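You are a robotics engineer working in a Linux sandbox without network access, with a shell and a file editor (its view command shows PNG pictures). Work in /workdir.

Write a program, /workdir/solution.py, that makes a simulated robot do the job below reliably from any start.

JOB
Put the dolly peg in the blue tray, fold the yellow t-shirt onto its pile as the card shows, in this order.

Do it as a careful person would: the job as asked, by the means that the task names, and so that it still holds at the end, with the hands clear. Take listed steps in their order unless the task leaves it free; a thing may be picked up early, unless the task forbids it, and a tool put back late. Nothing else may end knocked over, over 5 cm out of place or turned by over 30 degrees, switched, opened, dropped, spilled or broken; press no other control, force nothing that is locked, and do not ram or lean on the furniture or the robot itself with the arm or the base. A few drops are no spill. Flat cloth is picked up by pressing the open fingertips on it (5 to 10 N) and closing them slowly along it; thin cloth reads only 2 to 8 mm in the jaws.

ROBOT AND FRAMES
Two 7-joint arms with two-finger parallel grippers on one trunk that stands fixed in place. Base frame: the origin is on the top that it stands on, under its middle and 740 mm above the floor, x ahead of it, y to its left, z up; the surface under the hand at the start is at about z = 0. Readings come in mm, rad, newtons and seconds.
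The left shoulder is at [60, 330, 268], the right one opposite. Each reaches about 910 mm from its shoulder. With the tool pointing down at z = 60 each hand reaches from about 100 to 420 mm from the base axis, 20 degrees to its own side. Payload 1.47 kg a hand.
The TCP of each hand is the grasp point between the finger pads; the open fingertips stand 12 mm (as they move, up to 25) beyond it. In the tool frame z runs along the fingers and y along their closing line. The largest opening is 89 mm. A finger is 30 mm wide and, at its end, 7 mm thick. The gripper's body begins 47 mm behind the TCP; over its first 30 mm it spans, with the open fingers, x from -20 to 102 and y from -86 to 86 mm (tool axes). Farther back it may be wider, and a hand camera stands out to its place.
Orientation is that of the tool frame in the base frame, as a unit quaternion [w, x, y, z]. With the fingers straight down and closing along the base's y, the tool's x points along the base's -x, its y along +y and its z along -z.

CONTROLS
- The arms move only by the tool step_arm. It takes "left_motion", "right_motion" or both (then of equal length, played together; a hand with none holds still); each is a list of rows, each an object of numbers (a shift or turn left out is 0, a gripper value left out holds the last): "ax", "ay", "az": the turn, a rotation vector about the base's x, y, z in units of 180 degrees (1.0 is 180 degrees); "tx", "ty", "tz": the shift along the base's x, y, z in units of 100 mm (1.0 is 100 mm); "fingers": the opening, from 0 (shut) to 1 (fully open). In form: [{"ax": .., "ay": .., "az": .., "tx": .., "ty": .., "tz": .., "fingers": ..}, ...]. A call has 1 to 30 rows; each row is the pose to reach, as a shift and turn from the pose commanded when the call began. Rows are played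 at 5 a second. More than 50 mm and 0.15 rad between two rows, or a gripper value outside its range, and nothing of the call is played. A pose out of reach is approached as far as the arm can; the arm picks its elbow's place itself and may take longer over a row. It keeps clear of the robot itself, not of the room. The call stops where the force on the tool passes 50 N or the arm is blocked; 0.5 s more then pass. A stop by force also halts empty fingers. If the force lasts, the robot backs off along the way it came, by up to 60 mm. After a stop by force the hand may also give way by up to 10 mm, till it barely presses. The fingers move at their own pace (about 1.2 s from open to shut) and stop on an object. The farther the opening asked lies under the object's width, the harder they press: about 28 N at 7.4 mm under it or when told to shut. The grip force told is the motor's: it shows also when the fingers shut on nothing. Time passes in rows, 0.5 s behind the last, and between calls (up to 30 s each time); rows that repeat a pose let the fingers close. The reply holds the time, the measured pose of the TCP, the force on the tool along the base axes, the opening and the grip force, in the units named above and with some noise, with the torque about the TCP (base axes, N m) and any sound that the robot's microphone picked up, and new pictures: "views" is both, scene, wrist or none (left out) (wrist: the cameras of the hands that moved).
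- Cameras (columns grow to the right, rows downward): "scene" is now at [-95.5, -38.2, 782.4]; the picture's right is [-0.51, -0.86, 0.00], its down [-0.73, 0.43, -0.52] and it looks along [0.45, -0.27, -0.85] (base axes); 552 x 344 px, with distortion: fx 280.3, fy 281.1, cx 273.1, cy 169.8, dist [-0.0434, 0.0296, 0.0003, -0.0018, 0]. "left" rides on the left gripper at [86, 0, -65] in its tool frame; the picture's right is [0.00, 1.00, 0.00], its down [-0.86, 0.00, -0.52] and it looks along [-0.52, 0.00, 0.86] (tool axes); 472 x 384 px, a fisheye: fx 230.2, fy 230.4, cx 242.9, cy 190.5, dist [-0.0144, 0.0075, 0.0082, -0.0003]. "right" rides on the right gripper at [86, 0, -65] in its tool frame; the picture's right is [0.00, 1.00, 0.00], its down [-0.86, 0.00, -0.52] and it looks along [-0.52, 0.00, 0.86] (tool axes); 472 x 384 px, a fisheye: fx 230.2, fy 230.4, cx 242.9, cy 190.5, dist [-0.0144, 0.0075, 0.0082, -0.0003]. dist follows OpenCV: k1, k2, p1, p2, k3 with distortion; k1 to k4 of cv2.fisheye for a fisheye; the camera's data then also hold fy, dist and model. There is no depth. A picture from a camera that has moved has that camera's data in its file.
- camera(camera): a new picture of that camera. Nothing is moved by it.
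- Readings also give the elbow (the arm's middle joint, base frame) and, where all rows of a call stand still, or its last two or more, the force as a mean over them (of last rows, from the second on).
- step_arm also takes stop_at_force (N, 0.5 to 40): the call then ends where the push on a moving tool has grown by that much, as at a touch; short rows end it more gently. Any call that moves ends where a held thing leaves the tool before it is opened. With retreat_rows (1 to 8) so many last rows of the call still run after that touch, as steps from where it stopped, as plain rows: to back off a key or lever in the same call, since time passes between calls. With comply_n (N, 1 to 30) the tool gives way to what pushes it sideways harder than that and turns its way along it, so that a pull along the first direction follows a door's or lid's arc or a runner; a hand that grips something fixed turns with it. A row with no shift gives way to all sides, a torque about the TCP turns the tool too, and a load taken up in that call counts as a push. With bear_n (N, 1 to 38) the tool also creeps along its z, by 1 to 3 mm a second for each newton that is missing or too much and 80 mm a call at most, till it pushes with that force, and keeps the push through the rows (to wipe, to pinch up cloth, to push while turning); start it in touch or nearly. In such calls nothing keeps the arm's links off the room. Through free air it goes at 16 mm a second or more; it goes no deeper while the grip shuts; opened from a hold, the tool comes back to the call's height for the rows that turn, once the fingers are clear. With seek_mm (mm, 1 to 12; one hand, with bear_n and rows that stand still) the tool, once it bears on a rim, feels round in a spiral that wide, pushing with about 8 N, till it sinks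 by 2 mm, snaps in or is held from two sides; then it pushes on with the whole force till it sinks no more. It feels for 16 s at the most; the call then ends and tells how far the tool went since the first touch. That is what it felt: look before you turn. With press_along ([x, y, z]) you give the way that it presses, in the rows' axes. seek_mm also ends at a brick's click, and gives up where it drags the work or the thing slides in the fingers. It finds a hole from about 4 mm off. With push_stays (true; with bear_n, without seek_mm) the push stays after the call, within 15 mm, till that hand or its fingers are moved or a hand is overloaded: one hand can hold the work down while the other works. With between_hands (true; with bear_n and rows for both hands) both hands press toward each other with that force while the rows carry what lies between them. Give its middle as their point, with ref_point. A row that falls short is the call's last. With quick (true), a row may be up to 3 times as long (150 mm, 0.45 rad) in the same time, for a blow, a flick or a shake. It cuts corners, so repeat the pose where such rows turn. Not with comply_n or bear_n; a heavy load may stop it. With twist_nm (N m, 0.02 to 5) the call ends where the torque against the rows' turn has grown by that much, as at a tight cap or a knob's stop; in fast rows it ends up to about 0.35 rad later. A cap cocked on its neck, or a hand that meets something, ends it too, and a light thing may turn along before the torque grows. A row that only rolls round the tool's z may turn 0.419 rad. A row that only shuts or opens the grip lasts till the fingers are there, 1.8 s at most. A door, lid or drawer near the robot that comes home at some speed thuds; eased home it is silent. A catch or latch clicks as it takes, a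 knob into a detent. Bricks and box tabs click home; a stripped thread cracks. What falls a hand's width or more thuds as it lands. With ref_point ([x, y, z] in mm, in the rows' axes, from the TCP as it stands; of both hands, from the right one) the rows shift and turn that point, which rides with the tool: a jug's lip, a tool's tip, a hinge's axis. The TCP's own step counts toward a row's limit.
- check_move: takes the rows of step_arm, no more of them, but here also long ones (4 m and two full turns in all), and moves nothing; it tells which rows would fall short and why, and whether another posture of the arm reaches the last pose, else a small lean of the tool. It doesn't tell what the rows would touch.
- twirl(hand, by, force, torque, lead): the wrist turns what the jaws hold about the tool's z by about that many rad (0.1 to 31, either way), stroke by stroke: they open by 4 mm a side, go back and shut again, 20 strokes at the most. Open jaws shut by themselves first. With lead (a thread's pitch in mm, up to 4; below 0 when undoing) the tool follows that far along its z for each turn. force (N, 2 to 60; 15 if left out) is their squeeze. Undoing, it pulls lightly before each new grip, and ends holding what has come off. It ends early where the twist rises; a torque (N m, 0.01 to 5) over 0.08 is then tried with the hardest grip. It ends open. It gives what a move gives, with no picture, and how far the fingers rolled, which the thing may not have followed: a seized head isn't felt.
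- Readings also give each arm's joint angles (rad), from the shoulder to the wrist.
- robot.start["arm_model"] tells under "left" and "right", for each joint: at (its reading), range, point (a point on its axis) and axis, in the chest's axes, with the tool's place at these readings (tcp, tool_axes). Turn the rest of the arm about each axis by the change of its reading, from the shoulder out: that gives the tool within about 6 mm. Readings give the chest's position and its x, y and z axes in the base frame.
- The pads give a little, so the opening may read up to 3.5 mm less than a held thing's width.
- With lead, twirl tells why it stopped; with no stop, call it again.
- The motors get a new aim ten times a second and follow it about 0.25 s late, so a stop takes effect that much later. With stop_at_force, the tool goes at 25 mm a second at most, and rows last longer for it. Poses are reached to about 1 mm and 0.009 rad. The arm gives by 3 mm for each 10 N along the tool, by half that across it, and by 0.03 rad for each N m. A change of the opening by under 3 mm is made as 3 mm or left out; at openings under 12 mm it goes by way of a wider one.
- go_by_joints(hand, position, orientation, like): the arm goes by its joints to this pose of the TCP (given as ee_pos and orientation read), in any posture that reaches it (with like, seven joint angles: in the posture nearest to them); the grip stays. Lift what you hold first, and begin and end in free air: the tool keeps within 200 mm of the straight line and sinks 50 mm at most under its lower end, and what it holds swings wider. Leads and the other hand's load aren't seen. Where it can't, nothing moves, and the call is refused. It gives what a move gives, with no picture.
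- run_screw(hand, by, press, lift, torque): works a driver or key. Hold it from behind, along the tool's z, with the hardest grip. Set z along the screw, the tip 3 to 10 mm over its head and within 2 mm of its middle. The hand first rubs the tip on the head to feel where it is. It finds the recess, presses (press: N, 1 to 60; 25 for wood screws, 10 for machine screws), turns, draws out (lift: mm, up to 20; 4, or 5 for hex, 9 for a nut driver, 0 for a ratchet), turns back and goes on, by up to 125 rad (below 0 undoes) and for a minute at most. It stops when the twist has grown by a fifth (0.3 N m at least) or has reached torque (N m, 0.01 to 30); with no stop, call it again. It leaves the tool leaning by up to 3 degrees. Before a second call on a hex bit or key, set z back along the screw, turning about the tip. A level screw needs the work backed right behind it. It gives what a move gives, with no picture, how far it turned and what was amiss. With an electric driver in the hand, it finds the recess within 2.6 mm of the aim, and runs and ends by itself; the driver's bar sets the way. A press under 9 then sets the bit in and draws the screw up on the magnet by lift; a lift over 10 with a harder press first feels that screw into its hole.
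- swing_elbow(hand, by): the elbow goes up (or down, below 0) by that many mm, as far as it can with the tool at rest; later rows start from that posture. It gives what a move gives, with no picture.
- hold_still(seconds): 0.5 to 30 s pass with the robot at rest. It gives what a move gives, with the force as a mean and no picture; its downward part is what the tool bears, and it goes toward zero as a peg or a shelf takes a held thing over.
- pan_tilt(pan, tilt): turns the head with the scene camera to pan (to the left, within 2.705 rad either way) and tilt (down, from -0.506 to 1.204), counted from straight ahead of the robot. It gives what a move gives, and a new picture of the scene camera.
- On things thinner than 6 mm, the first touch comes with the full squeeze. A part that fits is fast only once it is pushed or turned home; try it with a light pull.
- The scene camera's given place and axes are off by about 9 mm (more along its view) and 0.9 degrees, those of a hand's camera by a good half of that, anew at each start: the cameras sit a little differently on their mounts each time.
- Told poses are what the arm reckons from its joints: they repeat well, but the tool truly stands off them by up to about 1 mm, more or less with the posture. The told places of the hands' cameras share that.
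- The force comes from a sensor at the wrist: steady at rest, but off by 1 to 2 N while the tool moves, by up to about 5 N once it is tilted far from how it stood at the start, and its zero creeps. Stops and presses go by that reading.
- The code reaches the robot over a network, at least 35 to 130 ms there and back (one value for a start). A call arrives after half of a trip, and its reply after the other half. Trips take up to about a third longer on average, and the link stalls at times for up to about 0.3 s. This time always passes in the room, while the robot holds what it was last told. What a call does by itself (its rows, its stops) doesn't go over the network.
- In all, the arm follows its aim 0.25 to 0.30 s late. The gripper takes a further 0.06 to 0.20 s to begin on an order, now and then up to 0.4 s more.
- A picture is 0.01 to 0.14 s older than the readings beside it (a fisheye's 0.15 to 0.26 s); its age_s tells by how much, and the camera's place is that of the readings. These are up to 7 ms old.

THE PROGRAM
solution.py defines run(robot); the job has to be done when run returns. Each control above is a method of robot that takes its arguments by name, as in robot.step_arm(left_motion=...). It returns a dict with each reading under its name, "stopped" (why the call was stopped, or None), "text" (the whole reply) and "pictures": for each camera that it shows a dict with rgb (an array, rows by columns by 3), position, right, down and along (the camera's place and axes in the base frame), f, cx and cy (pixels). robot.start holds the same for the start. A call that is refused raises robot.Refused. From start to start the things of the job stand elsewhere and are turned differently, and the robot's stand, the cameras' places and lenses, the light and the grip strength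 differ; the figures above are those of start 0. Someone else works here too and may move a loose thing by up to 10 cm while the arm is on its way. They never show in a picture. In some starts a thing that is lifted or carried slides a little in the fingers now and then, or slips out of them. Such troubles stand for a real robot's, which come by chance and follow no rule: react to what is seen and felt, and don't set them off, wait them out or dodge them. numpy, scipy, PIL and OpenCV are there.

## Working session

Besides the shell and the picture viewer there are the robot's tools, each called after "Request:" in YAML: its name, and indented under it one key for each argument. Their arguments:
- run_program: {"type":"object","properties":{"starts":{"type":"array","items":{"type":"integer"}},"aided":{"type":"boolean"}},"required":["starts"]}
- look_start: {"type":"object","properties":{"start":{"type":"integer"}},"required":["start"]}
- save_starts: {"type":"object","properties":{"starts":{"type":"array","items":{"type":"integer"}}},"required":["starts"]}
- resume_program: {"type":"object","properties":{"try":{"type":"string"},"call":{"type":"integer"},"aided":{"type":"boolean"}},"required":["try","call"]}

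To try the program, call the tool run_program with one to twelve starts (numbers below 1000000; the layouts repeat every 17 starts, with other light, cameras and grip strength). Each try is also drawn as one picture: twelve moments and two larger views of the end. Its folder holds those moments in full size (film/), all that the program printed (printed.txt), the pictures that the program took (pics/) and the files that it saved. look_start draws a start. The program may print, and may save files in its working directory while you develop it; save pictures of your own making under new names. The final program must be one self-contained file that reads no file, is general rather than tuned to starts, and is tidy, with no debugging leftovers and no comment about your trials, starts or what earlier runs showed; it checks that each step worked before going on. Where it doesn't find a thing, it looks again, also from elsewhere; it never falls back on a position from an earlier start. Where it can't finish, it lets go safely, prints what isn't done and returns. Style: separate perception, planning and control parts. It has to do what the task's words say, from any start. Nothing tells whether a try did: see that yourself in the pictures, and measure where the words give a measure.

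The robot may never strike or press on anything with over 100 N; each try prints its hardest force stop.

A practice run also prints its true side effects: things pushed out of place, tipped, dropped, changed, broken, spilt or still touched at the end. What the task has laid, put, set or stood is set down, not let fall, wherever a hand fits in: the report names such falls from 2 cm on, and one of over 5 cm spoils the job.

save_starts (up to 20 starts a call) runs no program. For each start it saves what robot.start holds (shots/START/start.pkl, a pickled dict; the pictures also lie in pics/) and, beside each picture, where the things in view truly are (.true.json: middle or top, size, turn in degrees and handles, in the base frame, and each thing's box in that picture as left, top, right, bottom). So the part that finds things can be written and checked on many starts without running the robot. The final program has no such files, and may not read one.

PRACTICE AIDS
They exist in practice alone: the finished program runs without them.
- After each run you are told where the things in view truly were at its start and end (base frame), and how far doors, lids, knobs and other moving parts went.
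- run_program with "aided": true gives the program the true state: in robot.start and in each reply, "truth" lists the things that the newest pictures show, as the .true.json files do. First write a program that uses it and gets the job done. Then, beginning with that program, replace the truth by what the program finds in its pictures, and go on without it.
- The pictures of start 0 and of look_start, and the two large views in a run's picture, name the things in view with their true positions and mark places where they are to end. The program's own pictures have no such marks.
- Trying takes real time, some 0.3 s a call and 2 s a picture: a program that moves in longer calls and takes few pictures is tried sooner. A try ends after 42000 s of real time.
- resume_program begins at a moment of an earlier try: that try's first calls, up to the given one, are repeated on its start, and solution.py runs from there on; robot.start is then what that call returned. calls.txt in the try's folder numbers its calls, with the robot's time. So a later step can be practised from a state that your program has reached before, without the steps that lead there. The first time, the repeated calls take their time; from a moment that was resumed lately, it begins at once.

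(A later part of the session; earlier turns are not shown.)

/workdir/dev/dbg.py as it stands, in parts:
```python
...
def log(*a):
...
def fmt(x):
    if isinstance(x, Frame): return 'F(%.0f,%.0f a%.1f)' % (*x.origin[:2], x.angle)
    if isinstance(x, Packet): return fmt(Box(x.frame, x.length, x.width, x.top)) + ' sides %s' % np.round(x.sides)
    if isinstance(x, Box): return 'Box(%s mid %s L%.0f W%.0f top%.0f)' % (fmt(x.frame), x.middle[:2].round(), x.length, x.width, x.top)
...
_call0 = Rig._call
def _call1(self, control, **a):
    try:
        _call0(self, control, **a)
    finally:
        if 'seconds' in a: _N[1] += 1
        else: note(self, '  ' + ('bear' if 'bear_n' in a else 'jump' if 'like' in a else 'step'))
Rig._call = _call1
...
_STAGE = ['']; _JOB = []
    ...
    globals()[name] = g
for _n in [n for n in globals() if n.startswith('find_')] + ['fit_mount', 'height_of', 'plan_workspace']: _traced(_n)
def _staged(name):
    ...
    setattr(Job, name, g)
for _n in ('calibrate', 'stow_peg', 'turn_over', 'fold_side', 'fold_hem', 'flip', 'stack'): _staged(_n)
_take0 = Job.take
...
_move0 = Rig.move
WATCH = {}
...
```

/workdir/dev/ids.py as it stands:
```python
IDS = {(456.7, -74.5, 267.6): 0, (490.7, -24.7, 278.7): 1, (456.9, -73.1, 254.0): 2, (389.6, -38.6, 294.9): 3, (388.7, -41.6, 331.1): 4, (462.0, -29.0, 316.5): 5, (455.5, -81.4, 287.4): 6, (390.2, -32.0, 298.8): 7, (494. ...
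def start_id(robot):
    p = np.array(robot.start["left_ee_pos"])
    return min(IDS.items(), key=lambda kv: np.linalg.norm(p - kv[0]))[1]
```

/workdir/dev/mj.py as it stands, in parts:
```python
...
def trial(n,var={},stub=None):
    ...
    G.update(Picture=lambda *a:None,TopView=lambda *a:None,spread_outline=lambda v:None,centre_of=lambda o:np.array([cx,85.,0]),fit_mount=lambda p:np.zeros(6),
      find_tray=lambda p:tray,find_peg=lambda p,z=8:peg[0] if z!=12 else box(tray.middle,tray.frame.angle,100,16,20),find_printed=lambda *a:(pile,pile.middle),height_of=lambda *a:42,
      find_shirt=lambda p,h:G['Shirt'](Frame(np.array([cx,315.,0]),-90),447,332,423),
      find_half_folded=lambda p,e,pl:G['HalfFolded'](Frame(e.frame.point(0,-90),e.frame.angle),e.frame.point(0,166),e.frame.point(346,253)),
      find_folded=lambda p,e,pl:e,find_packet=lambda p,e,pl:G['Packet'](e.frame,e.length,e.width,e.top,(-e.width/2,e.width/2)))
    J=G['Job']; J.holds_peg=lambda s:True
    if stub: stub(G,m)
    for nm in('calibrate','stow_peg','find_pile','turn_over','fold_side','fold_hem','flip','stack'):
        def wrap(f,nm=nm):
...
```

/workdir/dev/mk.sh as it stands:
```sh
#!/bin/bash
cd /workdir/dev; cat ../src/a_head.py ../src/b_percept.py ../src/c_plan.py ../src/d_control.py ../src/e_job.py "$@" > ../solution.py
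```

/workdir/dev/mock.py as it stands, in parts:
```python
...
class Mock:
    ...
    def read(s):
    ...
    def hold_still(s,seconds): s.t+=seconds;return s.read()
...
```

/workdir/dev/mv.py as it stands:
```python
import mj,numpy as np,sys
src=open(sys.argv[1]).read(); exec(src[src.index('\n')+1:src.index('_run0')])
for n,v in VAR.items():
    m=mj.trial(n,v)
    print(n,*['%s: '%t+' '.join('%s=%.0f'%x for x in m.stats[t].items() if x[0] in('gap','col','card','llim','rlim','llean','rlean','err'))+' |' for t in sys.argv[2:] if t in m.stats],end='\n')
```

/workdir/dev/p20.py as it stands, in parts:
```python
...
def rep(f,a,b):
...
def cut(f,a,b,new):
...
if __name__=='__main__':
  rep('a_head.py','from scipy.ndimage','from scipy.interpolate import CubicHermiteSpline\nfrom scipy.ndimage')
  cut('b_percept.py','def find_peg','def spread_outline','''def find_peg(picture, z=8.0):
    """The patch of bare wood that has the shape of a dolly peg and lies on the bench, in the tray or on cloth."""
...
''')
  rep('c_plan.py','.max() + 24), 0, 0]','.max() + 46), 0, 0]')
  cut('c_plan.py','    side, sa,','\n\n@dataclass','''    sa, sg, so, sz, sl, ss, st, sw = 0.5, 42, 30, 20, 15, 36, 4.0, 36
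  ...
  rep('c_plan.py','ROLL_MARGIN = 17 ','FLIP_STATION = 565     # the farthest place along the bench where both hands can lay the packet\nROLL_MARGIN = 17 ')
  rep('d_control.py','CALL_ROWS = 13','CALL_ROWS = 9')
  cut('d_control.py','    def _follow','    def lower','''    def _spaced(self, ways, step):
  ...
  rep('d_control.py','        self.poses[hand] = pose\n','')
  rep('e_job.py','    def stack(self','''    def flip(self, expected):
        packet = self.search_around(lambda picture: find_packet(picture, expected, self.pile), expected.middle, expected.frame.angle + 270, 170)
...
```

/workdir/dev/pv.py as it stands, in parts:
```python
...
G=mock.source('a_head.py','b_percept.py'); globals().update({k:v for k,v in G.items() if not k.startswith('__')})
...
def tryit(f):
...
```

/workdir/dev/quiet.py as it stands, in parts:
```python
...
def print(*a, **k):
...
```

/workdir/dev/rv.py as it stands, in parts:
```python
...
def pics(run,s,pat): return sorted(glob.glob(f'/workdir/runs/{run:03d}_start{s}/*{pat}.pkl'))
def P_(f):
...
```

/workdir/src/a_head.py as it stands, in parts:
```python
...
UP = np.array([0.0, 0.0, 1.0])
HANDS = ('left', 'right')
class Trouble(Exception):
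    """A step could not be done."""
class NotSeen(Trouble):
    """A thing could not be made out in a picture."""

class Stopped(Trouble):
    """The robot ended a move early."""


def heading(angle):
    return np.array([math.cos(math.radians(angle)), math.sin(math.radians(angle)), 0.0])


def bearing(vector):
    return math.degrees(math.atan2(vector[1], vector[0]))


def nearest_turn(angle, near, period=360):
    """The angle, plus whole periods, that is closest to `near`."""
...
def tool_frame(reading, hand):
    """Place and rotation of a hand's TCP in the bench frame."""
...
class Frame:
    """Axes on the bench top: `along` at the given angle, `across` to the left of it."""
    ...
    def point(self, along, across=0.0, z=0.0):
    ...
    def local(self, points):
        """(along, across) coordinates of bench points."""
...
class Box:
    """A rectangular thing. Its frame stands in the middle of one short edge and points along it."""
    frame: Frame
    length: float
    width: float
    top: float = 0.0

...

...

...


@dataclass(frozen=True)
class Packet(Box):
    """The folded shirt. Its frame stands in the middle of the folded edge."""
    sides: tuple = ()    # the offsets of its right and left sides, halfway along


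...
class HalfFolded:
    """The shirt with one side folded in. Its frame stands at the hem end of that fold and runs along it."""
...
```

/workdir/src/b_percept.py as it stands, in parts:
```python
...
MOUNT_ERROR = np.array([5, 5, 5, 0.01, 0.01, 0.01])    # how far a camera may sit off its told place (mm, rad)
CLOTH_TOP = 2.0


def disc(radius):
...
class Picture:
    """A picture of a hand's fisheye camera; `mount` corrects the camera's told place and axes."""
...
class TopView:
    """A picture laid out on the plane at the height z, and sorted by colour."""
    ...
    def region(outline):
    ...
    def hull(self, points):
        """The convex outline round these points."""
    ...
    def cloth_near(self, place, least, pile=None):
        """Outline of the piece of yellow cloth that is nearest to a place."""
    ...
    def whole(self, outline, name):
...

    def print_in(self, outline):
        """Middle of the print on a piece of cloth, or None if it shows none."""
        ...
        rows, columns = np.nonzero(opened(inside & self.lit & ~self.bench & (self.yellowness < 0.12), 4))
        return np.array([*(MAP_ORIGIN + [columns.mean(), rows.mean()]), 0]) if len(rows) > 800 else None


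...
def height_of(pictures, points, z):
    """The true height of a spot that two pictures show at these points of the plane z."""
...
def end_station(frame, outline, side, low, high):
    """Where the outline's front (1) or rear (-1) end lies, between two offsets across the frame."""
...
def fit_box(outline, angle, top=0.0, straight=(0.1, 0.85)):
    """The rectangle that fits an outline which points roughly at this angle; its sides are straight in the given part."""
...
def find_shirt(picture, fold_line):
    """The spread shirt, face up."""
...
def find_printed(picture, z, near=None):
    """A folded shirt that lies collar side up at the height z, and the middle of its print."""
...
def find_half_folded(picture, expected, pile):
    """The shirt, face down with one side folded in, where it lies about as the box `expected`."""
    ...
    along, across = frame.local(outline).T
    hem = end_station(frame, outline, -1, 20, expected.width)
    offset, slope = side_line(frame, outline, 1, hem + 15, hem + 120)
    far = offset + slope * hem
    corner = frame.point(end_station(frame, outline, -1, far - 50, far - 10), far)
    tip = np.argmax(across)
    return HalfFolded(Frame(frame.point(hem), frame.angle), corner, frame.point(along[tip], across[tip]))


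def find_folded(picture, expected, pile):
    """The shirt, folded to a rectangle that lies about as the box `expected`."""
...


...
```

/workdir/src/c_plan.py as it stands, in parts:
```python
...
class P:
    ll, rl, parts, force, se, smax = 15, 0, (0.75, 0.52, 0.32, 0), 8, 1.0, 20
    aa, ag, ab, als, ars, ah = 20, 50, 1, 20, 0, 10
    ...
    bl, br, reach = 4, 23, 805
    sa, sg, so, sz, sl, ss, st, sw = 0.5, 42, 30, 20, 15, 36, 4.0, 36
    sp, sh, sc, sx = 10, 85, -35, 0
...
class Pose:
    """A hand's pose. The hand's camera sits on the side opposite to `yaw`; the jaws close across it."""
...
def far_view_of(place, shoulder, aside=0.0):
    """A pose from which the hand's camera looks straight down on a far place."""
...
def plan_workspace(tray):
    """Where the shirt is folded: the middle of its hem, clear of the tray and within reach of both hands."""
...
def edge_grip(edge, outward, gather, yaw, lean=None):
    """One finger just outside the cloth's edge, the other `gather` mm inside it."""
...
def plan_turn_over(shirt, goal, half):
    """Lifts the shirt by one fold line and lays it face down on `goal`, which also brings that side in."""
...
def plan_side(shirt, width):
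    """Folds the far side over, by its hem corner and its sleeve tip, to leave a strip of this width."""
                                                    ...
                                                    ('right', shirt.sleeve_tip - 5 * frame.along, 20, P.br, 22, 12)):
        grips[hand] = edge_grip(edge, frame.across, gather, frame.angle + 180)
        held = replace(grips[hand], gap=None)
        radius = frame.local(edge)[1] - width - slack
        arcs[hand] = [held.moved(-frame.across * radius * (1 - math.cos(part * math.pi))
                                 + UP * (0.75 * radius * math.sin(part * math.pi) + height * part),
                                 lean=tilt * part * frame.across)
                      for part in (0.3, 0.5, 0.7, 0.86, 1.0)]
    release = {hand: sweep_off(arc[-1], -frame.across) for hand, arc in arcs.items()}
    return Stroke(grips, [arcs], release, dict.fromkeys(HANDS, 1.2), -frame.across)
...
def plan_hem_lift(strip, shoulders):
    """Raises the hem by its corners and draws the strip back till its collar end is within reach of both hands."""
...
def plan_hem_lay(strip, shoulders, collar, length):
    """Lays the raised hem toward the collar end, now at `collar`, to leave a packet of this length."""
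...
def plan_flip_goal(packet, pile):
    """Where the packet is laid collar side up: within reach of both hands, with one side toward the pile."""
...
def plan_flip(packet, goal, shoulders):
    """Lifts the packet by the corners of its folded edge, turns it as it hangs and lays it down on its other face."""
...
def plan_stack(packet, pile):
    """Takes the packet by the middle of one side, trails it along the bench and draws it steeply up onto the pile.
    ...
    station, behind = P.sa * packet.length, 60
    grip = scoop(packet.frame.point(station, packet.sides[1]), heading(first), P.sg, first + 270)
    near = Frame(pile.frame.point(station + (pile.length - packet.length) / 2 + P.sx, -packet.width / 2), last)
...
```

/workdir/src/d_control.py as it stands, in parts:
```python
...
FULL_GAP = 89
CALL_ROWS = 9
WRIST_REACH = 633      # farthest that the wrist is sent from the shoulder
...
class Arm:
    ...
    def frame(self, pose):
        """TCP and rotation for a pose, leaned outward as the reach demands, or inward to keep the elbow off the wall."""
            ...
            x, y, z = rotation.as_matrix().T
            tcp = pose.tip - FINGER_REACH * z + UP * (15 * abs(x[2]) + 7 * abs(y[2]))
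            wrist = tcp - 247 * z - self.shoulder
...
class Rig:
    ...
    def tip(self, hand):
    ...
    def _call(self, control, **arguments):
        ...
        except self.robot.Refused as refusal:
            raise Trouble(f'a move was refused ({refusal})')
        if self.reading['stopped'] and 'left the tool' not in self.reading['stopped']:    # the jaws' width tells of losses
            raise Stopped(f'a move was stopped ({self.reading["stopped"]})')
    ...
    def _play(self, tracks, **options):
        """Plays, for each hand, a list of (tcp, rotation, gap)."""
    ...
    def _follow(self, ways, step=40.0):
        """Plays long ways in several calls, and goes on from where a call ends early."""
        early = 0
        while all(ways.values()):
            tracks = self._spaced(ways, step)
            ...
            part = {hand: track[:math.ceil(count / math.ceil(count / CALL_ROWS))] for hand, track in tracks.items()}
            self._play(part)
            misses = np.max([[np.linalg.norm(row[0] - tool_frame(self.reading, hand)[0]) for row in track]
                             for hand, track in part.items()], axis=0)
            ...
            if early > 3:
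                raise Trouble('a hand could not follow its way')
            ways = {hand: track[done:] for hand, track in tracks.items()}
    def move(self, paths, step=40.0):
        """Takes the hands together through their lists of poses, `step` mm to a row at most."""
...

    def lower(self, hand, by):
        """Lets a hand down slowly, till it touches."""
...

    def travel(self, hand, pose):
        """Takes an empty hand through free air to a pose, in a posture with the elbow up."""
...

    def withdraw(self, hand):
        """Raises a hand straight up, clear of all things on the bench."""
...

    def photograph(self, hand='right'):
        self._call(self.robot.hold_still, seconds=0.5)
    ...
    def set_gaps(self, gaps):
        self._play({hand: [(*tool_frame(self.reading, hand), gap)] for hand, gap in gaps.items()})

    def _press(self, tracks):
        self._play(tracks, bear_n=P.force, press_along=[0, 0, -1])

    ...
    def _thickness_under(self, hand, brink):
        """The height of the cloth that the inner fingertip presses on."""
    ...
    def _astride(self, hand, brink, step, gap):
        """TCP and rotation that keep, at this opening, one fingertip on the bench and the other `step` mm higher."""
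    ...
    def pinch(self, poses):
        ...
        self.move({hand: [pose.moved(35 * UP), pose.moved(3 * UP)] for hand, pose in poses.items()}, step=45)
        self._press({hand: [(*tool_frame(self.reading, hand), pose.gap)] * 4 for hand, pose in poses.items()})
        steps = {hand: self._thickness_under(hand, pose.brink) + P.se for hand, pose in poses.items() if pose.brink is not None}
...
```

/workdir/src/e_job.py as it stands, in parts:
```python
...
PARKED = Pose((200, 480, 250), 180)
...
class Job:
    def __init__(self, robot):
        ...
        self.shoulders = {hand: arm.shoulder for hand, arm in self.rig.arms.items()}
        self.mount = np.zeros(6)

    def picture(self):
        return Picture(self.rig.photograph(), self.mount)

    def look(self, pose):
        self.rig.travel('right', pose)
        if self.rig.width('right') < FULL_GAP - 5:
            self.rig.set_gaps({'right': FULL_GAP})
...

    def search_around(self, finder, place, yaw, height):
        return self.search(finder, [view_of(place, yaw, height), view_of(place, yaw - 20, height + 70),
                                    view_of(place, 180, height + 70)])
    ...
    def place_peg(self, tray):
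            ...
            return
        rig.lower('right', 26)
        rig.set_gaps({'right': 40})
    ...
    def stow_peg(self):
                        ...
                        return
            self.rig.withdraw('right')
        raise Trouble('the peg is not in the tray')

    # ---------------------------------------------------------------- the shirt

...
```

```bash
cd /workdir/dev; mkdir -p old020; cp ../src/*.py old020/; cat > p21.py <<'EOF'
from p20 import *
# ---- head
rep('a_head.py','''class Stopped(Trouble):
    """The robot ended a move early."""
''','''class Stopped(Trouble):
    """The robot ended a move early."""


class Declined(Stopped):
    """The robot refused a move or broke it off."""


class Missed(Trouble):
    """The cloth was not where the hands went for it."""
''')
rep('a_head.py','''class Packet(Box):
    """The folded shirt. Its frame stands in the middle of the folded edge."""
    sides: tuple = ()    # the offsets of its right and left sides, halfway along''','''class Folded(Box):
    """The shirt folded to a rectangle. Its frame points to the collar end."""
    flank: float = 0.0    # the offset of its outermost layer on the left, halfway along''')
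# ---- perception
rep('b_percept.py','CLOTH_TOP = 2.0\n','CLOTH_TOP = 2.0\nSIZE_SLACK = 50    # a shirt that is this far off the size it should have has not taken its fold\n')
rep('b_percept.py','''    def print_in(self, outline):''','''    def print_in(self, outline, least=800):''')
rep('b_percept.py','if len(rows) > 800 else None','if len(rows) > least else None')
rep('b_percept.py','''    hem = end_station(frame, outline, -1, 20, expected.width)
''','''    hem = end_station(frame, outline, -1, 20, expected.width)
    if view.print_in(outline, 2500) is not None or abs(along.max() - hem - expected.length) > SIZE_SLACK:
        raise NotSeen('the shirt does not lie flat and face down')
''')
cut('b_percept.py','def find_folded',None,'''def find_folded(picture, expected, pile, collar_up=False):
    """The shirt, folded to a rectangle that lies about as the box `expected`."""
    view = TopView(picture, expected.top)
    outline = view.whole(view.cloth_near(expected.middle, 20000, pile), 'shirt')
    box = fit_box(view.hull(outline) if expected.length < 300 else outline, expected.frame.angle, expected.top)
    along, across = box.frame.local(outline).T
    if max(abs(box.length - expected.length), abs(np.ptp(across) - expected.width)) > SIZE_SLACK:
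        raise NotSeen('the shirt is not folded to the size it should have')
    if (view.print_in(outline, 2500) is not None) != collar_up:
        raise NotSeen('the shirt shows the wrong side')
    return Folded(box.frame, box.length, box.width, box.top, across[np.abs(along - 0.55 * box.length) < 20].max())


def cloth_shift(before, after, place):
    """How far, at least, the cloth's edges near a place have moved between two pictures."""
    first, second = TopView(before, place[2]), TopView(after, place[2])
    near = first.region(np.array([place + 120 * heading(angle) for angle in range(0, 360, 20)]))
    swapped = near & (first.cloth & second.bench | first.bench & second.cloth)
    return 2 * float(cv2.distanceTransform(swapped.astype(np.uint8), cv2.DIST_L2, 3).max())
''')
# ---- planning
cut('c_plan.py','    sa, sg, so','    cf, ce','''    sa, sg, so, sz, sl, ss, st, sw = 0.46, 42, 36, 28, 15, 36, 4.0, 30
    sp, sh, sc, sx = 10, 85, -30, 4
    depth, six, moved = 1.5, False, 99
''')
rep('c_plan.py','packet.sides[1]','packet.flank')
rep('c_plan.py','''        grips[hand] = edge_grip(edge, frame.across, gather, frame.angle + 180)
        held = replace(grips[hand], gap=None)
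        radius = frame.local(edge)[1] - width - slack
''','''        radius = frame.local(edge)[1] - width - slack
        if radius < 20:    # this end is already folded in
            continue
        grips[hand] = edge_grip(edge, frame.across, gather, frame.angle + 180)
        held = replace(grips[hand], gap=None)
''')
# ---- control
rep('d_control.py','CALL_ROWS = 9','CALL_ROWS = 6')
rep('d_control.py','UP * (15 * abs(x[2]) + 7 * abs(y[2]))','UP * (15 * abs(x[2]) + (7 + (pose.gap or 0) / 2) * abs(y[2]))')
rep('d_control.py','''            raise Trouble(f'a move was refused ({refusal})')
''','''            self.reading = self.robot.hold_still(seconds=0.5)
            raise Declined(f'a move was refused ({refusal})')
''')
rep('d_control.py','''            self._play(part)
''','''            with suppress(Declined):
                self._play(part)
''')
rep('d_control.py',"raise Trouble('a hand could not follow its way')","raise Stopped('a hand could not follow its way')")
rep('d_control.py','''        self._play(tracks, bear_n=P.force, press_along=[0, 0, -1])''','''        with suppress(Declined):
            self._play(tracks, bear_n=P.force, press_along=[0, 0, -1])''')
cut('d_control.py','    def lower','    def travel','''    def _sunk(self, hand, depth, gap=None):
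        tcp, rotation = tool_frame(self.reading, hand)
        return tcp - depth * UP, rotation, gap

    def lower(self, hands, by):
        """Lets hands down slowly, till they touch."""
        with suppress(Stopped):
            self._play({hand: [self._sunk(hand, depth) for depth in np.linspace(0, by, 7)[1:]] for hand in hands}, stop_at_force=3)

''')
cut('d_control.py','    def withdraw','    def photograph','''    def let_go(self):
        """Sets down what the hands hold and raises them clear of all things on the bench."""
        holding = [hand for hand in HANDS if self.reading[hand + '_gripper_force'] > 5 and self.width(hand) > 0.7]
        if holding:
            height = min(self.tip(hand)[2] for hand in holding)
            if height > 75:
                self._follow({hand: [self._sunk(hand, height - 70)] for hand in holding})
            self.lower(holding, min(height, 70) - 6)
            self.set_gaps(dict.fromkeys(holding, 40))
        for hand in HANDS:
            if self.tip(hand)[2] < 110:
                self._follow({hand: [self._sunk(hand, -rise) for rise in (20, 50, 100)]})

''')
rep('d_control.py',"self._play({hand: [(*tool_frame(self.reading, hand), gap)] for hand, gap in gaps.items()})","self._play({hand: [self._sunk(hand, 0, gap)] for hand, gap in gaps.items()})")
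cut('d_control.py',"        self._press({hand: [(*tool_frame(self.reading, hand), pose.gap)] * 4",None,'''        self._press({hand: [self._sunk(hand, 0, pose.gap)] * 3 for hand, pose in poses.items()})
        steps = {hand: self._thickness_under(hand, pose.brink) + P.se for hand, pose in poses.items() if pose.brink is not None}
        for part in (1,) * (0 if not steps else 1 + (max(steps.values()) > 6.5)) + (P.parts if steps else (0.7, 0.4)) + (0,) * P.six:
            gaps = {hand: max(13, part * pose.gap) if part else 7 for hand, pose in poses.items()}
            self._press({hand: [(*self._astride(hand, pose.brink, steps.get(hand), gaps[hand]), gaps[hand])]
                         for hand, pose in poses.items()})
        with suppress(Declined):
            self._play({hand: [self._sunk(hand, P.depth * part, 0) for part in (0.8, 0.9, 1)] for hand in poses})
''')
rep('c_plan.py','(0.75, 0.52, 0.32, 0)','(0.75, 0.52, 0.32)')
# ---- job
rep('e_job.py','''        self.mount = np.zeros(6)

    def picture(self):
        return Picture(self.rig.photograph(), self.mount)
''','''        self.mount = np.zeros(6)
        self.tray = self.pile = self.last_picture = None
        self.undone = ['putting the dolly peg in the blue tray', 'folding the yellow t-shirt onto its pile']

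    def picture(self):
        self.last_picture = Picture(self.rig.photograph(), self.mount)
        return self.last_picture
''')
rep('e_job.py','''    def search_around(self, finder, place, yaw, height):
        return''','''    def search_around(self, finder, place, yaw, height):
        return''')
rep('e_job.py',"rig.lower('right', 26)","rig.lower(['right'], 26)")
rep('e_job.py',"self.rig.withdraw('right')","self.rig.let_go()")
cut('e_job.py','    # ---------------------------------------------------------------- the shirt',None,'''    # ---------------------------------------------------------------- looking at the shirt

    def see_pile(self, near=None):
        if near is None:
            near = self.search(lambda picture: find_printed(picture, 35)[0], OVERVIEWS[1:] + OVERVIEWS[:1]).middle
        pictures = [self.look(far_view_of(near, self.shoulders['right'], aside)) for aside in (130, 0)]
        top = height_of(pictures, [find_printed(picture, 45, near)[1] for picture in pictures], 45)
        return replace(find_printed(pictures[-1], top - 3, near)[0], top=top + 5)

    def see_spread(self, _=None):
        return self.search(lambda picture: find_shirt(picture, self.pile.width / 2 + 2), OVERVIEWS)

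    def see_half_folded(self, strip):
        return self.search_around(lambda picture: find_half_folded(picture, strip, self.pile),
                                  strip.frame.point(strip.length / 2, 75), strip.frame.angle + 270, 290)

    def see_strip(self, strip):
        return self.search_around(lambda picture: find_folded(picture, strip, self.pile), strip.middle, strip.frame.angle + 270, 250)

    def see_packet(self, packet):
        return self.search_around(lambda picture: find_folded(picture, packet, self.pile), packet.middle, packet.frame.angle + 270, 170)

    def see_flipped(self, packet):
        self.pile = self.see_pile(self.pile.middle)
        return self.search_around(lambda picture: find_folded(picture, packet, self.pile, collar_up=True), packet.middle, packet.frame.angle, 170)

    def see_stacked(self, pile):
        stacked = self.see_pile(pile.middle)
        if stacked.top < pile.top + 10:
            raise NotSeen('the shirt is not on the pile')
        return stacked

    # ---------------------------------------------------------------- handling the shirt

    def take(self, stroke):
        rig, planned_from = self.rig, self.last_picture
        for hand in ('right', 'left'):
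            if hand in stroke.grips:
                rig.travel(hand, stroke.grips[hand].moved(110 * UP))
        if 'right' in stroke.grips and cloth_shift(planned_from, self.picture(), stroke.grips['right'].tip) > P.moved:
            raise Missed('the shirt has been moved')
        grips, weak = dict(stroke.grips), list(stroke.grips)
        for attempt in range(3):
            if attempt:
                rig.move({hand: [grip.moved(4 * UP, gap=None)] for hand, grip in grips.items()})
                rig.set_gaps({hand: grips[hand].gap for hand in weak})
                grips.update({hand: grips[hand].moved(4 * stroke.inward, gap=grips[hand].gap + 10) for hand in weak})
            rig.pinch({hand: grips[hand] for hand in weak})
            rig.move({hand: [grip.moved(24 * UP, gap=None)] for hand, grip in grips.items()})
            weak = [hand for hand in grips if rig.width(hand) < stroke.thickness[hand]]
            if not weak:
                break
        if min(map(rig.width, grips)) < 1:
            raise Missed('the cloth could not be pinched')

    def perform(self, stroke):
        if stroke.grips:
            self.take(stroke)
        for leg in stroke.legs:
            self.rig.move(leg)
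        if stroke.release:
            self.rig.move(stroke.release)
            if 'left' in stroke.release:
                self.rig.travel('left', PARKED)

    def turn_over(self, shirt):
        half, goal = self.pile.width / 2 + 2, plan_workspace(self.tray)
        self.perform(plan_turn_over(shirt, goal, half))
        return Box(goal, shirt.length, 2 * half, 6)

    def fold_side(self, shirt):
        width = self.pile.width + 4
        self.perform(plan_side(shirt, width))
        return Box(Frame(shirt.frame.point(0, width / 2 + 6), shirt.frame.angle), shirt.length, width, 6)

    def fold_hem(self, strip):
        lift = plan_hem_lift(strip, self.shoulders)
        self.perform(lift)
        collar = min(strip.length, strip.frame.local(lift.legs[-1]['left'][-1].tip)[0] + strip.length - 52)
        length = self.pile.length + P.cl
        self.perform(plan_hem_lay(strip, self.shoulders, collar, length))
        return Box(Frame(strip.frame.point(collar - length), strip.frame.angle), length, strip.width + 12, 14)

    def flip(self, packet):
        goal = plan_flip_goal(packet, self.pile)
        self.perform(plan_flip(packet, goal, self.shoulders))
        return goal

    def stack(self, packet):
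        self.perform(plan_stack(packet, self.pile))
        return self.pile

    def fold_shirt(self):
        """Does the steps in turn. The look before each one tells whether the last has worked; one that left no trace is repeated."""
        steps = (self.turn_over, self.fold_side, self.fold_hem, self.flip, self.stack)
        looks = (self.see_spread, self.see_half_folded, self.see_strip, self.see_packet, self.see_flipped, self.see_stacked)
        self.pile = self.see_pile()
        shirt, expected = self.see_spread(), None
        for step, look_before, look_after in zip(steps, looks, looks[1:]):
            for tries_left in (2, 1, 0):
                try:
                    goal = step(shirt)
                    shirt, expected = look_after(goal), goal
                    break
                except Trouble:
                    if not tries_left:
                        raise
                    self.rig.let_go()
                    self.rig.travel('left', PARKED)
                    shirt = look_before(expected)
        offset = np.abs(self.pile.frame.local(shirt.corners) - self.pile.frame.local(self.pile.corners)).max()
        if offset > 25:
            raise Trouble(f'it lies on the pile, but with a corner {offset:.0f} mm off')

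    def run(self):
        self.calibrate()
        for part in (self.stow_peg, self.fold_shirt):
            part()
            self.undone.pop(0)


def run(robot):
    job = Job(robot)
    try:
        job.run()
    except (Trouble, robot.Refused) as trouble:
        print(f'Not done: {" and ".join(job.undone)} ({trouble}).')
        with suppress(Trouble, robot.Refused):
            job.rig.let_go()
''')
rep('a_head.py','''    frame: Frame
    hem_corner: np.ndarray''','''    frame: Frame
    length: float
    hem_corner: np.ndarray''')
rep('b_percept.py','HalfFolded(Frame(frame.point(hem), frame.angle), corner,','HalfFolded(Frame(frame.point(hem), frame.angle), expected.length, corner,')
EOF
PYTHONPATH=.:$PYTHONPATH python3 p21.py; cat mock.py; cat pv.py; cat ed.py
```

```text
"""kinematic stand-in for the robot"""
import numpy as np, math, pickle
from scipy.spatial.transform import Rotation
def seg_dist(a,b,c,d):
    t=np.linspace(0,1,12)[:,None];P=a+(b-a)*t;Q=c+(d-c)*t
    return np.linalg.norm(P[:,None]-Q[None],axis=2).min()
class Mock:
    class Refused(Exception): pass
    def __init__(s,G,n,verbose=True):
        s.G=G;s.start=pickle.load(open(f'/workdir/shots/{n}/start.pkl','rb'));s.v=verbose
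        s.A={h:G['Arm'](s.start,h) for h in('left','right')}
        s.q={h:np.array(s.start[h+'_joint angles']) for h in s.A};s.t=0;s.w={h:88.8 for h in s.A};s.tag='';s.stats={};s.trace=[]
    def read(s):
        B=s.G['BENCH'];r=dict(stopped=None,text='',time=s.t,pictures={})
        for h,A in s.A.items():
            p,R,P,_=A.forward(s.q[h]);x=(B*R).as_quat()
            r[h+'_ee_pos']=B.apply(p);r[h+'_orientation']=[x[3],*x[:3]];r[h+'_joint angles']=s.q[h].copy();r[h+'_width']=s.w[h];r[h+'_force']=[0,0,0];r[h+'_elbow']=B.apply(P[3])
        return r
    def ik(s,h,p,R,q):
        A=s.A[h];q=q.copy()
        for k in range(12):
            p0,R0,P,Ax=A.forward(q);e=np.r_[(p-p0)/300,(R*R0.inv()).as_rotvec()]
            if np.abs(e).max()<3e-4:break
            J=np.vstack([np.cross(Ax,p0-P).T/300,Ax.T]);dq=J.T@np.linalg.solve(J@J.T+1e-4*np.eye(6),e)
            q=np.clip(q+dq/max(1,np.abs(dq).max()/.2),*A.limits.T)
        return q,np.abs(e).max()*300
    def body(s,h):
        p,R,P,Ax=s.A[h].forward(s.q[h]);x,y,z=R.as_matrix().T
        w5=P[4]+Ax[4]*((P[5]-P[4])@Ax[4])
        el=P[3]-Ax[3]*((P[3]-s.A[h].shoulder)@Ax[3])
        return dict(fore=(el,w5,50),wrist=(w5,p-247*z,50),hand=(p-247*z,p-70*z,45),cam=(p+80*x-65*z,p+80*x-90*z,28),jaw=(p-55*z+45*y,p-55*z-45*y,20),up=(s.A[h].shoulder,el,55))
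    def note(s,err):
        b={h:s.body(h) for h in s.A};o={}
        o['gap']=min(seg_dist(u[0],u[1],v[0],v[1])-u[2]-v[2] for u in b['left'].values() for v in b['right'].values())
        o['elbY']=b['right']['fore'][0][1]
        o['col']=min(seg_dist(b[h][k][0],b[h][k][1],s.A[g].shoulder*[1,1,0],s.A[g].shoulder)-b[h][k][2]-65 for h in b for g in b for k in('hand','cam','jaw'))
        card=1e3
        for k,(a,c,r) in b['right'].items():
            for t in np.linspace(0,1,6):
                p=a+(c-a)*t;zc=np.clip(p[2],0,265);Xc=max(p[0],480);foot=np.interp(Xc,[480,646,716,1100],[-140,-100,-87,-114])
                card=min(card,np.linalg.norm([p[0]-Xc,max(0,p[1]-(foot-96*zc/265))*.94,p[2]-zc])-r)
        o['card']=card
        for h in s.A:
            m=np.minimum(s.q[h]-s.A[h].limits[:,0],s.A[h].limits[:,1]-s.q[h]);o[h[0]+'lim']=100*m.min()
            o[h[0]+'lean']=-math.degrees(math.acos(min(1,-s.A[h].forward(s.q[h])[1].apply([0,0,1.])[2])))
        o['err']=-err
        d=s.stats.setdefault(s.tag,{})
        for k,v in o.items(): d[k]=min(d.get(k,1e9),v)
        d['t']=s.t
        s.trace.append((s.tag,s.t,{h:(s.A[h].forward(s.q[h])[0].round(),s.q[h].round(2)) for h in s.A},o))
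    def step_arm(s,**a):
        B=s.G['BENCH'];hs=[h for h in s.A if h+'_motion' in a];f={h:s.A[h].forward(s.q[h])[:2] for h in hs};last={h:(np.zeros(3),Rotation.identity()) for h in hs}
        for i in range(len(a[hs[0]+'_motion'])):
            err=0
            for h in hs:
                r=a[h+'_motion'][i];d=B.inv().apply([r['tx'],r['ty'],r['tz']])*100;R=Rotation.from_rotvec(B.inv().apply([r['ax'],r['ay'],r['az']])*math.pi)
                assert np.linalg.norm(d-last[h][0])<=50 and (R*last[h][1].inv()).magnitude()<=.15
                last[h]=(d,R);s.q[h],e=s.ik(h,f[h][0]+d+np.array([0,0,3.*(len(a[h+'_motion'])==4 and 'bear_n' in a)]),R*f[h][1],s.q[h]);err=max(err,e)
                if 'fingers' in r: assert 0<=r['fingers']<=1; s.w[h]=max(5,r['fingers']*89)
            s.t+=.2;s.note(err)
        s.t+=.6;return s.read()
    def go_by_joints(s,hand,position,orientation,like):
        B=s.G['BENCH'];R=B.inv()*Rotation.from_quat([*orientation[1:],orientation[0]])
        q,e=s.ik(hand,B.inv().apply(position),R,np.array(like));q0=s.q[hand]
        for t in np.linspace(0,1,8)[1:]: s.q[hand]=q0+(q-q0)*t;s.note(e)
        s.t+=2.5;return s.read()
    def hold_still(s,seconds): s.t+=seconds;return s.read()
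    def camera(s,camera): return s.read()
    def report(s):
        for k,d in s.stats.items(): print('%-10s'%k,' '.join('%s=%.0f'%x for x in d.items()))
    def dump(s,tag,every=3,hands=('right',)):
        for t in [t for t in s.trace if t[0]==tag][::every]:
            print('%.1f'%t[1],*[(' '.join('%4.0f'%v for v in t[2][h][0])+' |'+' '.join('%5.2f'%v for v in t[2][h][1])) for h in hands],'gap %.0f elb %.0f card %.0f err %.0f'%(t[3]['gap'],t[3]['elbY'],t[3]['card'],t[3]['err']))
def source(*files):
    G={'__name__':'sol'}
    import sys,types
    m=types.ModuleType('sol');sys.modules['sol']=m
    for f in files: exec(compile(open('/workdir/src/'+f).read(),f,'exec'),m.__dict__)
    return m.__dict__
from viz import *
import mock
G=mock.source('a_head.py','b_percept.py'); globals().update({k:v for k,v in G.items() if not k.startswith('__')})
Z=np.zeros(6)
def B(b): return b if isinstance(b,str) else '%s a%.1f L%.0f W%.0f'%(b.middle[:2].round(),b.frame.angle%360,b.length,b.width)
def tryit(f):
    try: return f()
    except Trouble as e: return str(e)
def show(pic,z,X=(-50,1200),Y=(-250,450),masks=None,polys=(),pts=()):
    grid=np.stack(np.meshgrid(*map(np.arange,MAP_SIZE)),-1)+MAP_ORIGIN
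    im=pic.colours(grid,z).clip(0,255).astype('u1')[:,:,::-1].copy()
    for m,c in masks or []:
        cv2.drawContours(im,cv2.findContours(m.astype('u1'),cv2.RETR_LIST,cv2.CHAIN_APPROX_NONE)[0],-1,c,1)
    for p in polys: cv2.polylines(im,[np.rint(np.asarray(p)[:,:2]-MAP_ORIGIN).astype('i4')],True,(255,0,255),1)
    for p in pts: cv2.circle(im,tuple(int(v) for v in np.rint(np.asarray(p)[:2]-MAP_ORIGIN)),4,(0,0,255),1)
    return im[Y[0]+250:Y[1]+250,X[0]+50:X[1]+50][::-1].copy()
import os
os.chdir('/workdir/src')
def sub(f,a,b):
    s=open(f).read(); assert s.count(a)==1,(f,a,s.count(a)); open(f,'w').write(s.replace(a,b))
def tail(f,a,b):
    s=open(f).read(); assert s.count(a)==1,(f,a,s.count(a)); open(f,'w').write(s[:s.index(a)]+b)
def between(f,a,z,b):
    s=open(f).read(); assert s.count(a)==1,(f,a,s.count(a)); i=s.index(a); j=s.index(z,i); open(f,'w').write(s[:i]+b+s[j:])
```

```bash
cd /workdir/dev; cat > p21b.py <<'EOF'
from p20 import *
rep('d_control.py','while all(ways.values()):','while any(ways.values()):')
cut('e_job.py','    def see_pile','    def see_spread','''    def measure_pile(self, near, asides):
        pictures = [self.look(far_view_of(near, self.shoulders['right'], aside)) for aside in asides]
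        top = height_of(pictures, [find_printed(picture, 45, near)[1] for picture in pictures], 45)
        return replace(find_printed(pictures[-1], top - 3, near)[0], top=top + 5)

    def see_pile(self, near=None):
        for asides in ((130, 0), (90, -30)):
            with suppress(NotSeen):
                if near is None or asides[1]:
                    near = self.search(lambda picture: find_printed(picture, 35, near)[0], OVERVIEWS[1:] + OVERVIEWS[:1]).middle
                return self.measure_pile(near, asides)
        raise NotSeen('the pile is not in view')

''')
EOF
PYTHONPATH=.:$PYTHONPATH python3 p21b.py
python3 - <<'EOF'
s=open('/workdir/dev/dbg.py').read()
s=s.replace("isinstance(x, Packet): return fmt(Box(x.frame, x.length, x.width, x.top)) + ' sides %s' % np.round(x.sides)","isinstance(x, Folded): return fmt(Box(x.frame, x.length, x.width, x.top)) + ' flank %.0f' % x.flank")
s=s.replace("['fit_mount', 'height_of', 'plan_workspace']","['fit_mount', 'height_of', 'plan_workspace', 'cloth_shift']")
s=s.replace("'fold_hem', 'flip', 'stack'): _staged(_n)","'fold_hem', 'flip', 'stack', 'see_spread', 'see_half_folded', 'see_strip', 'see_packet', 'see_flipped', 'see_stacked'): _staged(_n)")
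s=s.replace("""        _call0(self, control, **a)
    finally:""","""        _call0(self, control, **a)
    except Trouble as e:
        log('    TROUBLE', repr(e)); raise
    finally:""")
open('/workdir/dev/dbg.py','w').write(s)
s=open('/workdir/dev/mj.py').read()
s=s.replace("find_printed=lambda *a:(pile,pile.middle),height_of=lambda *a:42,","find_printed=lambda *a:(pile,pile.middle),height_of=lambda *a:60 if 'stack' in m.stats else 35,cloth_shift=lambda *a:0,")
s=s.replace("e.frame.angle),e.frame.point(0,166)","e.frame.angle),447,e.frame.point(0,166)")
s=s.replace("find_folded=lambda p,e,pl:e,find_packet=lambda p,e,pl:G['Packet'](e.frame,e.length,e.width,e.top,(-e.width/2,e.width/2)))","find_folded=lambda p,e,pl,collar_up=0:G['Folded'](e.frame,e.length,e.width,e.top,e.width/2))")
s=s.replace("'find_pile'","'see_pile'")
open('/workdir/dev/mj.py','w').write(s)
s=open('/workdir/dev/mock.py').read()
s=s.replace("==4 and 'bear_n'","==3 and 'bear_n'").replace("r[h+'_force']=[0,0,0];","r[h+'_force']=[0,0,0];r[h+'_gripper_force']=28*(s.w[h]<6);")
open('/workdir/dev/mock.py','w').write(s)
EOF
PYTHONPATH=.:$PYTHONPATH python3 mj.py 0 4 6 7 10 14 16
cat > t18.py <<'EOF'
"""replays the finders on run 020's pictures"""
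from rv import *
import re
for s in (0,1,2,4,5,6,10,12,13):
    L=open(f'/workdir/runs/020_start{s}/log.txt').read();out=[]
    pl=re.findall(r'find_printed -> Box\(F\((-?\d+),(-?\d+) a(-?[\d.]+)\).*? L(\d+) W(\d+)',L)[3]
    pile=Box(Frame(np.array([float(pl[0]),float(pl[1]),0]),float(pl[2])),218,179,40)
    for st,fn,k in (('fold_side',find_half_folded,{}),('fold_hem',find_folded,{}),('flip',find_folded,{}),('stack',find_folded,dict(collar_up=True))):
        x,y,a,l,w,t=map(float,re.search(r'== %s Box\(F\((-?\d+),(-?\d+) a(-?[\d.]+)\).*? L(\d+) W(\d+) top(\d+)'%st,L).groups())
        e=Box(Frame(np.array([x,y,0]),a),l,w,t);f=pics(20,s,'_'+st)[-2 if st=='stack' else -1]
        r=tryit(lambda:fn(P_(f),e,pile,**k));out.append(r if isinstance(r,str) else 'ok')
    print(s,out)
EOF
PYTHONPATH=.:$PYTHONPATH python3 t18.py
```

```text
calibrate  gap=253(7) elbY=-254(0) col=198(10) card=10(16) llim=93(14) llean=-1(14) rlim=36(7) rlean=-2(0) err=-0(7) t=14(0)
stow_peg   gap=92(7) elbY=-247(16) col=190(16) card=117(6) llim=112(0) llean=-0(4) rlim=35(16) rlean=-13(16) err=-0(4) t=44(7)
see_pile   gap=49(7) elbY=-227(16) col=247(16) card=78(10) llim=112(0) llean=-0(4) rlim=79(4) rlean=-35(16) err=-0(16) t=202(16)
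           gap=253(14) elbY=-208(0) col=251(7) card=113(10) llim=112(0) llean=-0(4) rlim=67(0) rlean=-24(16) err=-0(16) t=175(16)
turn_over  gap=179(10) elbY=-223(0) col=163(7) card=24(6) llim=86(10) llean=-23(4) rlim=31(0) rlean=-28(10) err=-0(0) t=82(16)
fold_side  gap=135(10) elbY=-187(0) col=142(0) card=70(10) llim=112(0) llean=-20(10) rlim=51(0) rlean=-12(0) err=-0(10) t=107(16)
fold_hem   gap=46(0) elbY=-223(7) col=131(7) card=94(7) llim=89(7) llean=-28(4) rlim=19(0) rlean=-22(7) err=-0(10) t=136(16)
flip       gap=52(4) elbY=-307(6) col=111(7) card=82(6) llim=26(6) llean=-25(10) rlim=17(0) rlean=-15(6) err=-0(4) t=165(16)
stack      gap=330(10) elbY=-156(6) col=338(0) card=49(10) llim=112(0) llean=-0(4) rlim=88(16) rlean=-42(16) err=-0(14) t=198(16)
0 ['ok', 'ok', 'ok', 'ok']
1 ['ok', 'ok', 'ok', 'ok']
2 ['ok', 'ok', 'ok', 'ok']
4 ['ok', 'ok', 'ok', 'ok']
5 ['ok', 'ok', 'ok', 'ok']
6 ['ok', 'ok', 'ok', 'ok']
10 ['ok', 'ok', 'ok', 'ok']
12 ['ok', 'ok', 'ok', 'ok']
13 ['ok', 'ok', 'ok', 'ok']
```

```bash
cd /workdir/dev; cat > e13.py <<'EOF'
WATCH.update(stack=['right', 'left'])
VAR = {3: dict(), 4: dict(sa=0.42, depth=0), 5: dict(six=True), 6: dict(sa=0.42, sz=34, depth=3), 7: dict(sw=20, depth=0), 8: dict(sz=34, six=True, depth=0),
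       9: dict(sa=0.5, depth=3), 11: dict(sa=0.39), 12: dict(sc=-18, depth=0), 14: dict(depth=3), 15: dict(sa=0.48, sg=34, six=True), 16: dict(sz=34, sw=22)}
_run0 = run
_stack0 = Job.stack
def _stack1(self, *a):
    self.rig.travel('left', Pose((340, 420, 110), 325, 40 * heading(-35), FULL_GAP)); self.rig.set_gaps({'left': FULL_GAP})
    return _stack0(self, *a)
Job.stack = _stack1
def _touch(job, along, across, gap, yaw, force, slide=0, turn=0):
    rig, fr = job.rig, job.pile.frame
    pose = Pose(fr.point(along, across, job.pile.top + 42), nearest_turn(fr.angle + 90, 0) + yaw, gap=gap)
    rig.travel('right', pose.moved(80 * UP)); rig.set_gaps({'right': gap}); _move0(rig, {'right': [pose]})
    for _ in range(2): rig._play({'right': [rig._sunk('right', 0)] * 4}, bear_n=force, press_along=[0, 0, -1])
    if slide or turn:
        tcp, rot = tool_frame(rig.reading, 'right')
        rig._play({'right': [(tcp - fr.across * slide * k, Rotation.from_euler('z', turn * k, degrees=True) * rot, None) for k in (.25, .5, .75, 1)]}, bear_n=force, press_along=[0, 0, -1])
    rig._follow({'right': [rig._sunk('right', -r) for r in (15, 45, 85)]})
    job.look(far_view_of(job.pile.middle, job.shoulders['right']))
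def run(robot):
    n = start_id(robot); v = VAR.get(n, {}); log('variant', n, v)
    for k, x in v.items(): setattr(P, k, x)
    try:
        _run0(robot)
        if _STAGE[0] == 'see_stacked':
            _STAGE[0] = 'post'; log('== post')
            if n in (4, 6, 7, 9, 12, 15): _touch(_JOB[0], 150, -50, 20, 270, 2.5, 20); _touch(_JOB[0], 20, 0, 89, 270, 10)
            else: _touch(_JOB[0], 100, -20, 89, 200, 6, 12, -5 * (n % 2))
    except Exception: log(traceback.format_exc()); raise
EOF
PYTHONPATH=.:$PYTHONPATH python3 mv.py e13.py stack; ./mk.sh dbg.py ids.py e13.py; cd /tmp && python3 -c "
import sys; sys.path.insert(0,'/workdir'); import solution; print('ok')"
```

```text
3 stack: gap=331 col=338 card=67 llim=112 llean=-0 rlim=90 rlean=-22 err=-0 |
4 stack: gap=330 col=338 card=76 llim=112 llean=-0 rlim=90 rlean=-35 err=-0 |
5 stack: gap=351 col=338 card=76 llim=112 llean=-0 rlim=90 rlean=-31 err=-0 |
6 stack: gap=366 col=338 card=71 llim=112 llean=-0 rlim=90 rlean=-33 err=-0 |
7 stack: gap=366 col=338 card=84 llim=112 llean=-0 rlim=90 rlean=-22 err=-0 |
8 stack: gap=366 col=337 card=68 llim=112 llean=-0 rlim=90 rlean=-20 err=-0 |
9 stack: gap=331 col=338 card=53 llim=112 llean=-0 rlim=90 rlean=-23 err=-0 |
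11 stack: gap=366 col=338 card=63 llim=112 llean=-0 rlim=91 rlean=-30 err=-0 |
12 stack: gap=366 col=338 card=74 llim=112 llean=-0 rlim=90 rlean=-20 err=-0 |
14 stack: gap=331 col=338 card=59 llim=112 llean=-0 rlim=90 rlean=-35 err=-0 |
15 stack: gap=333 col=337 card=53 llim=112 llean=-0 rlim=90 rlean=-20 err=-0 |
16 stack: gap=331 col=338 card=66 llim=112 llean=-0 rlim=90 rlean=-39 err=-0 |
ok
```

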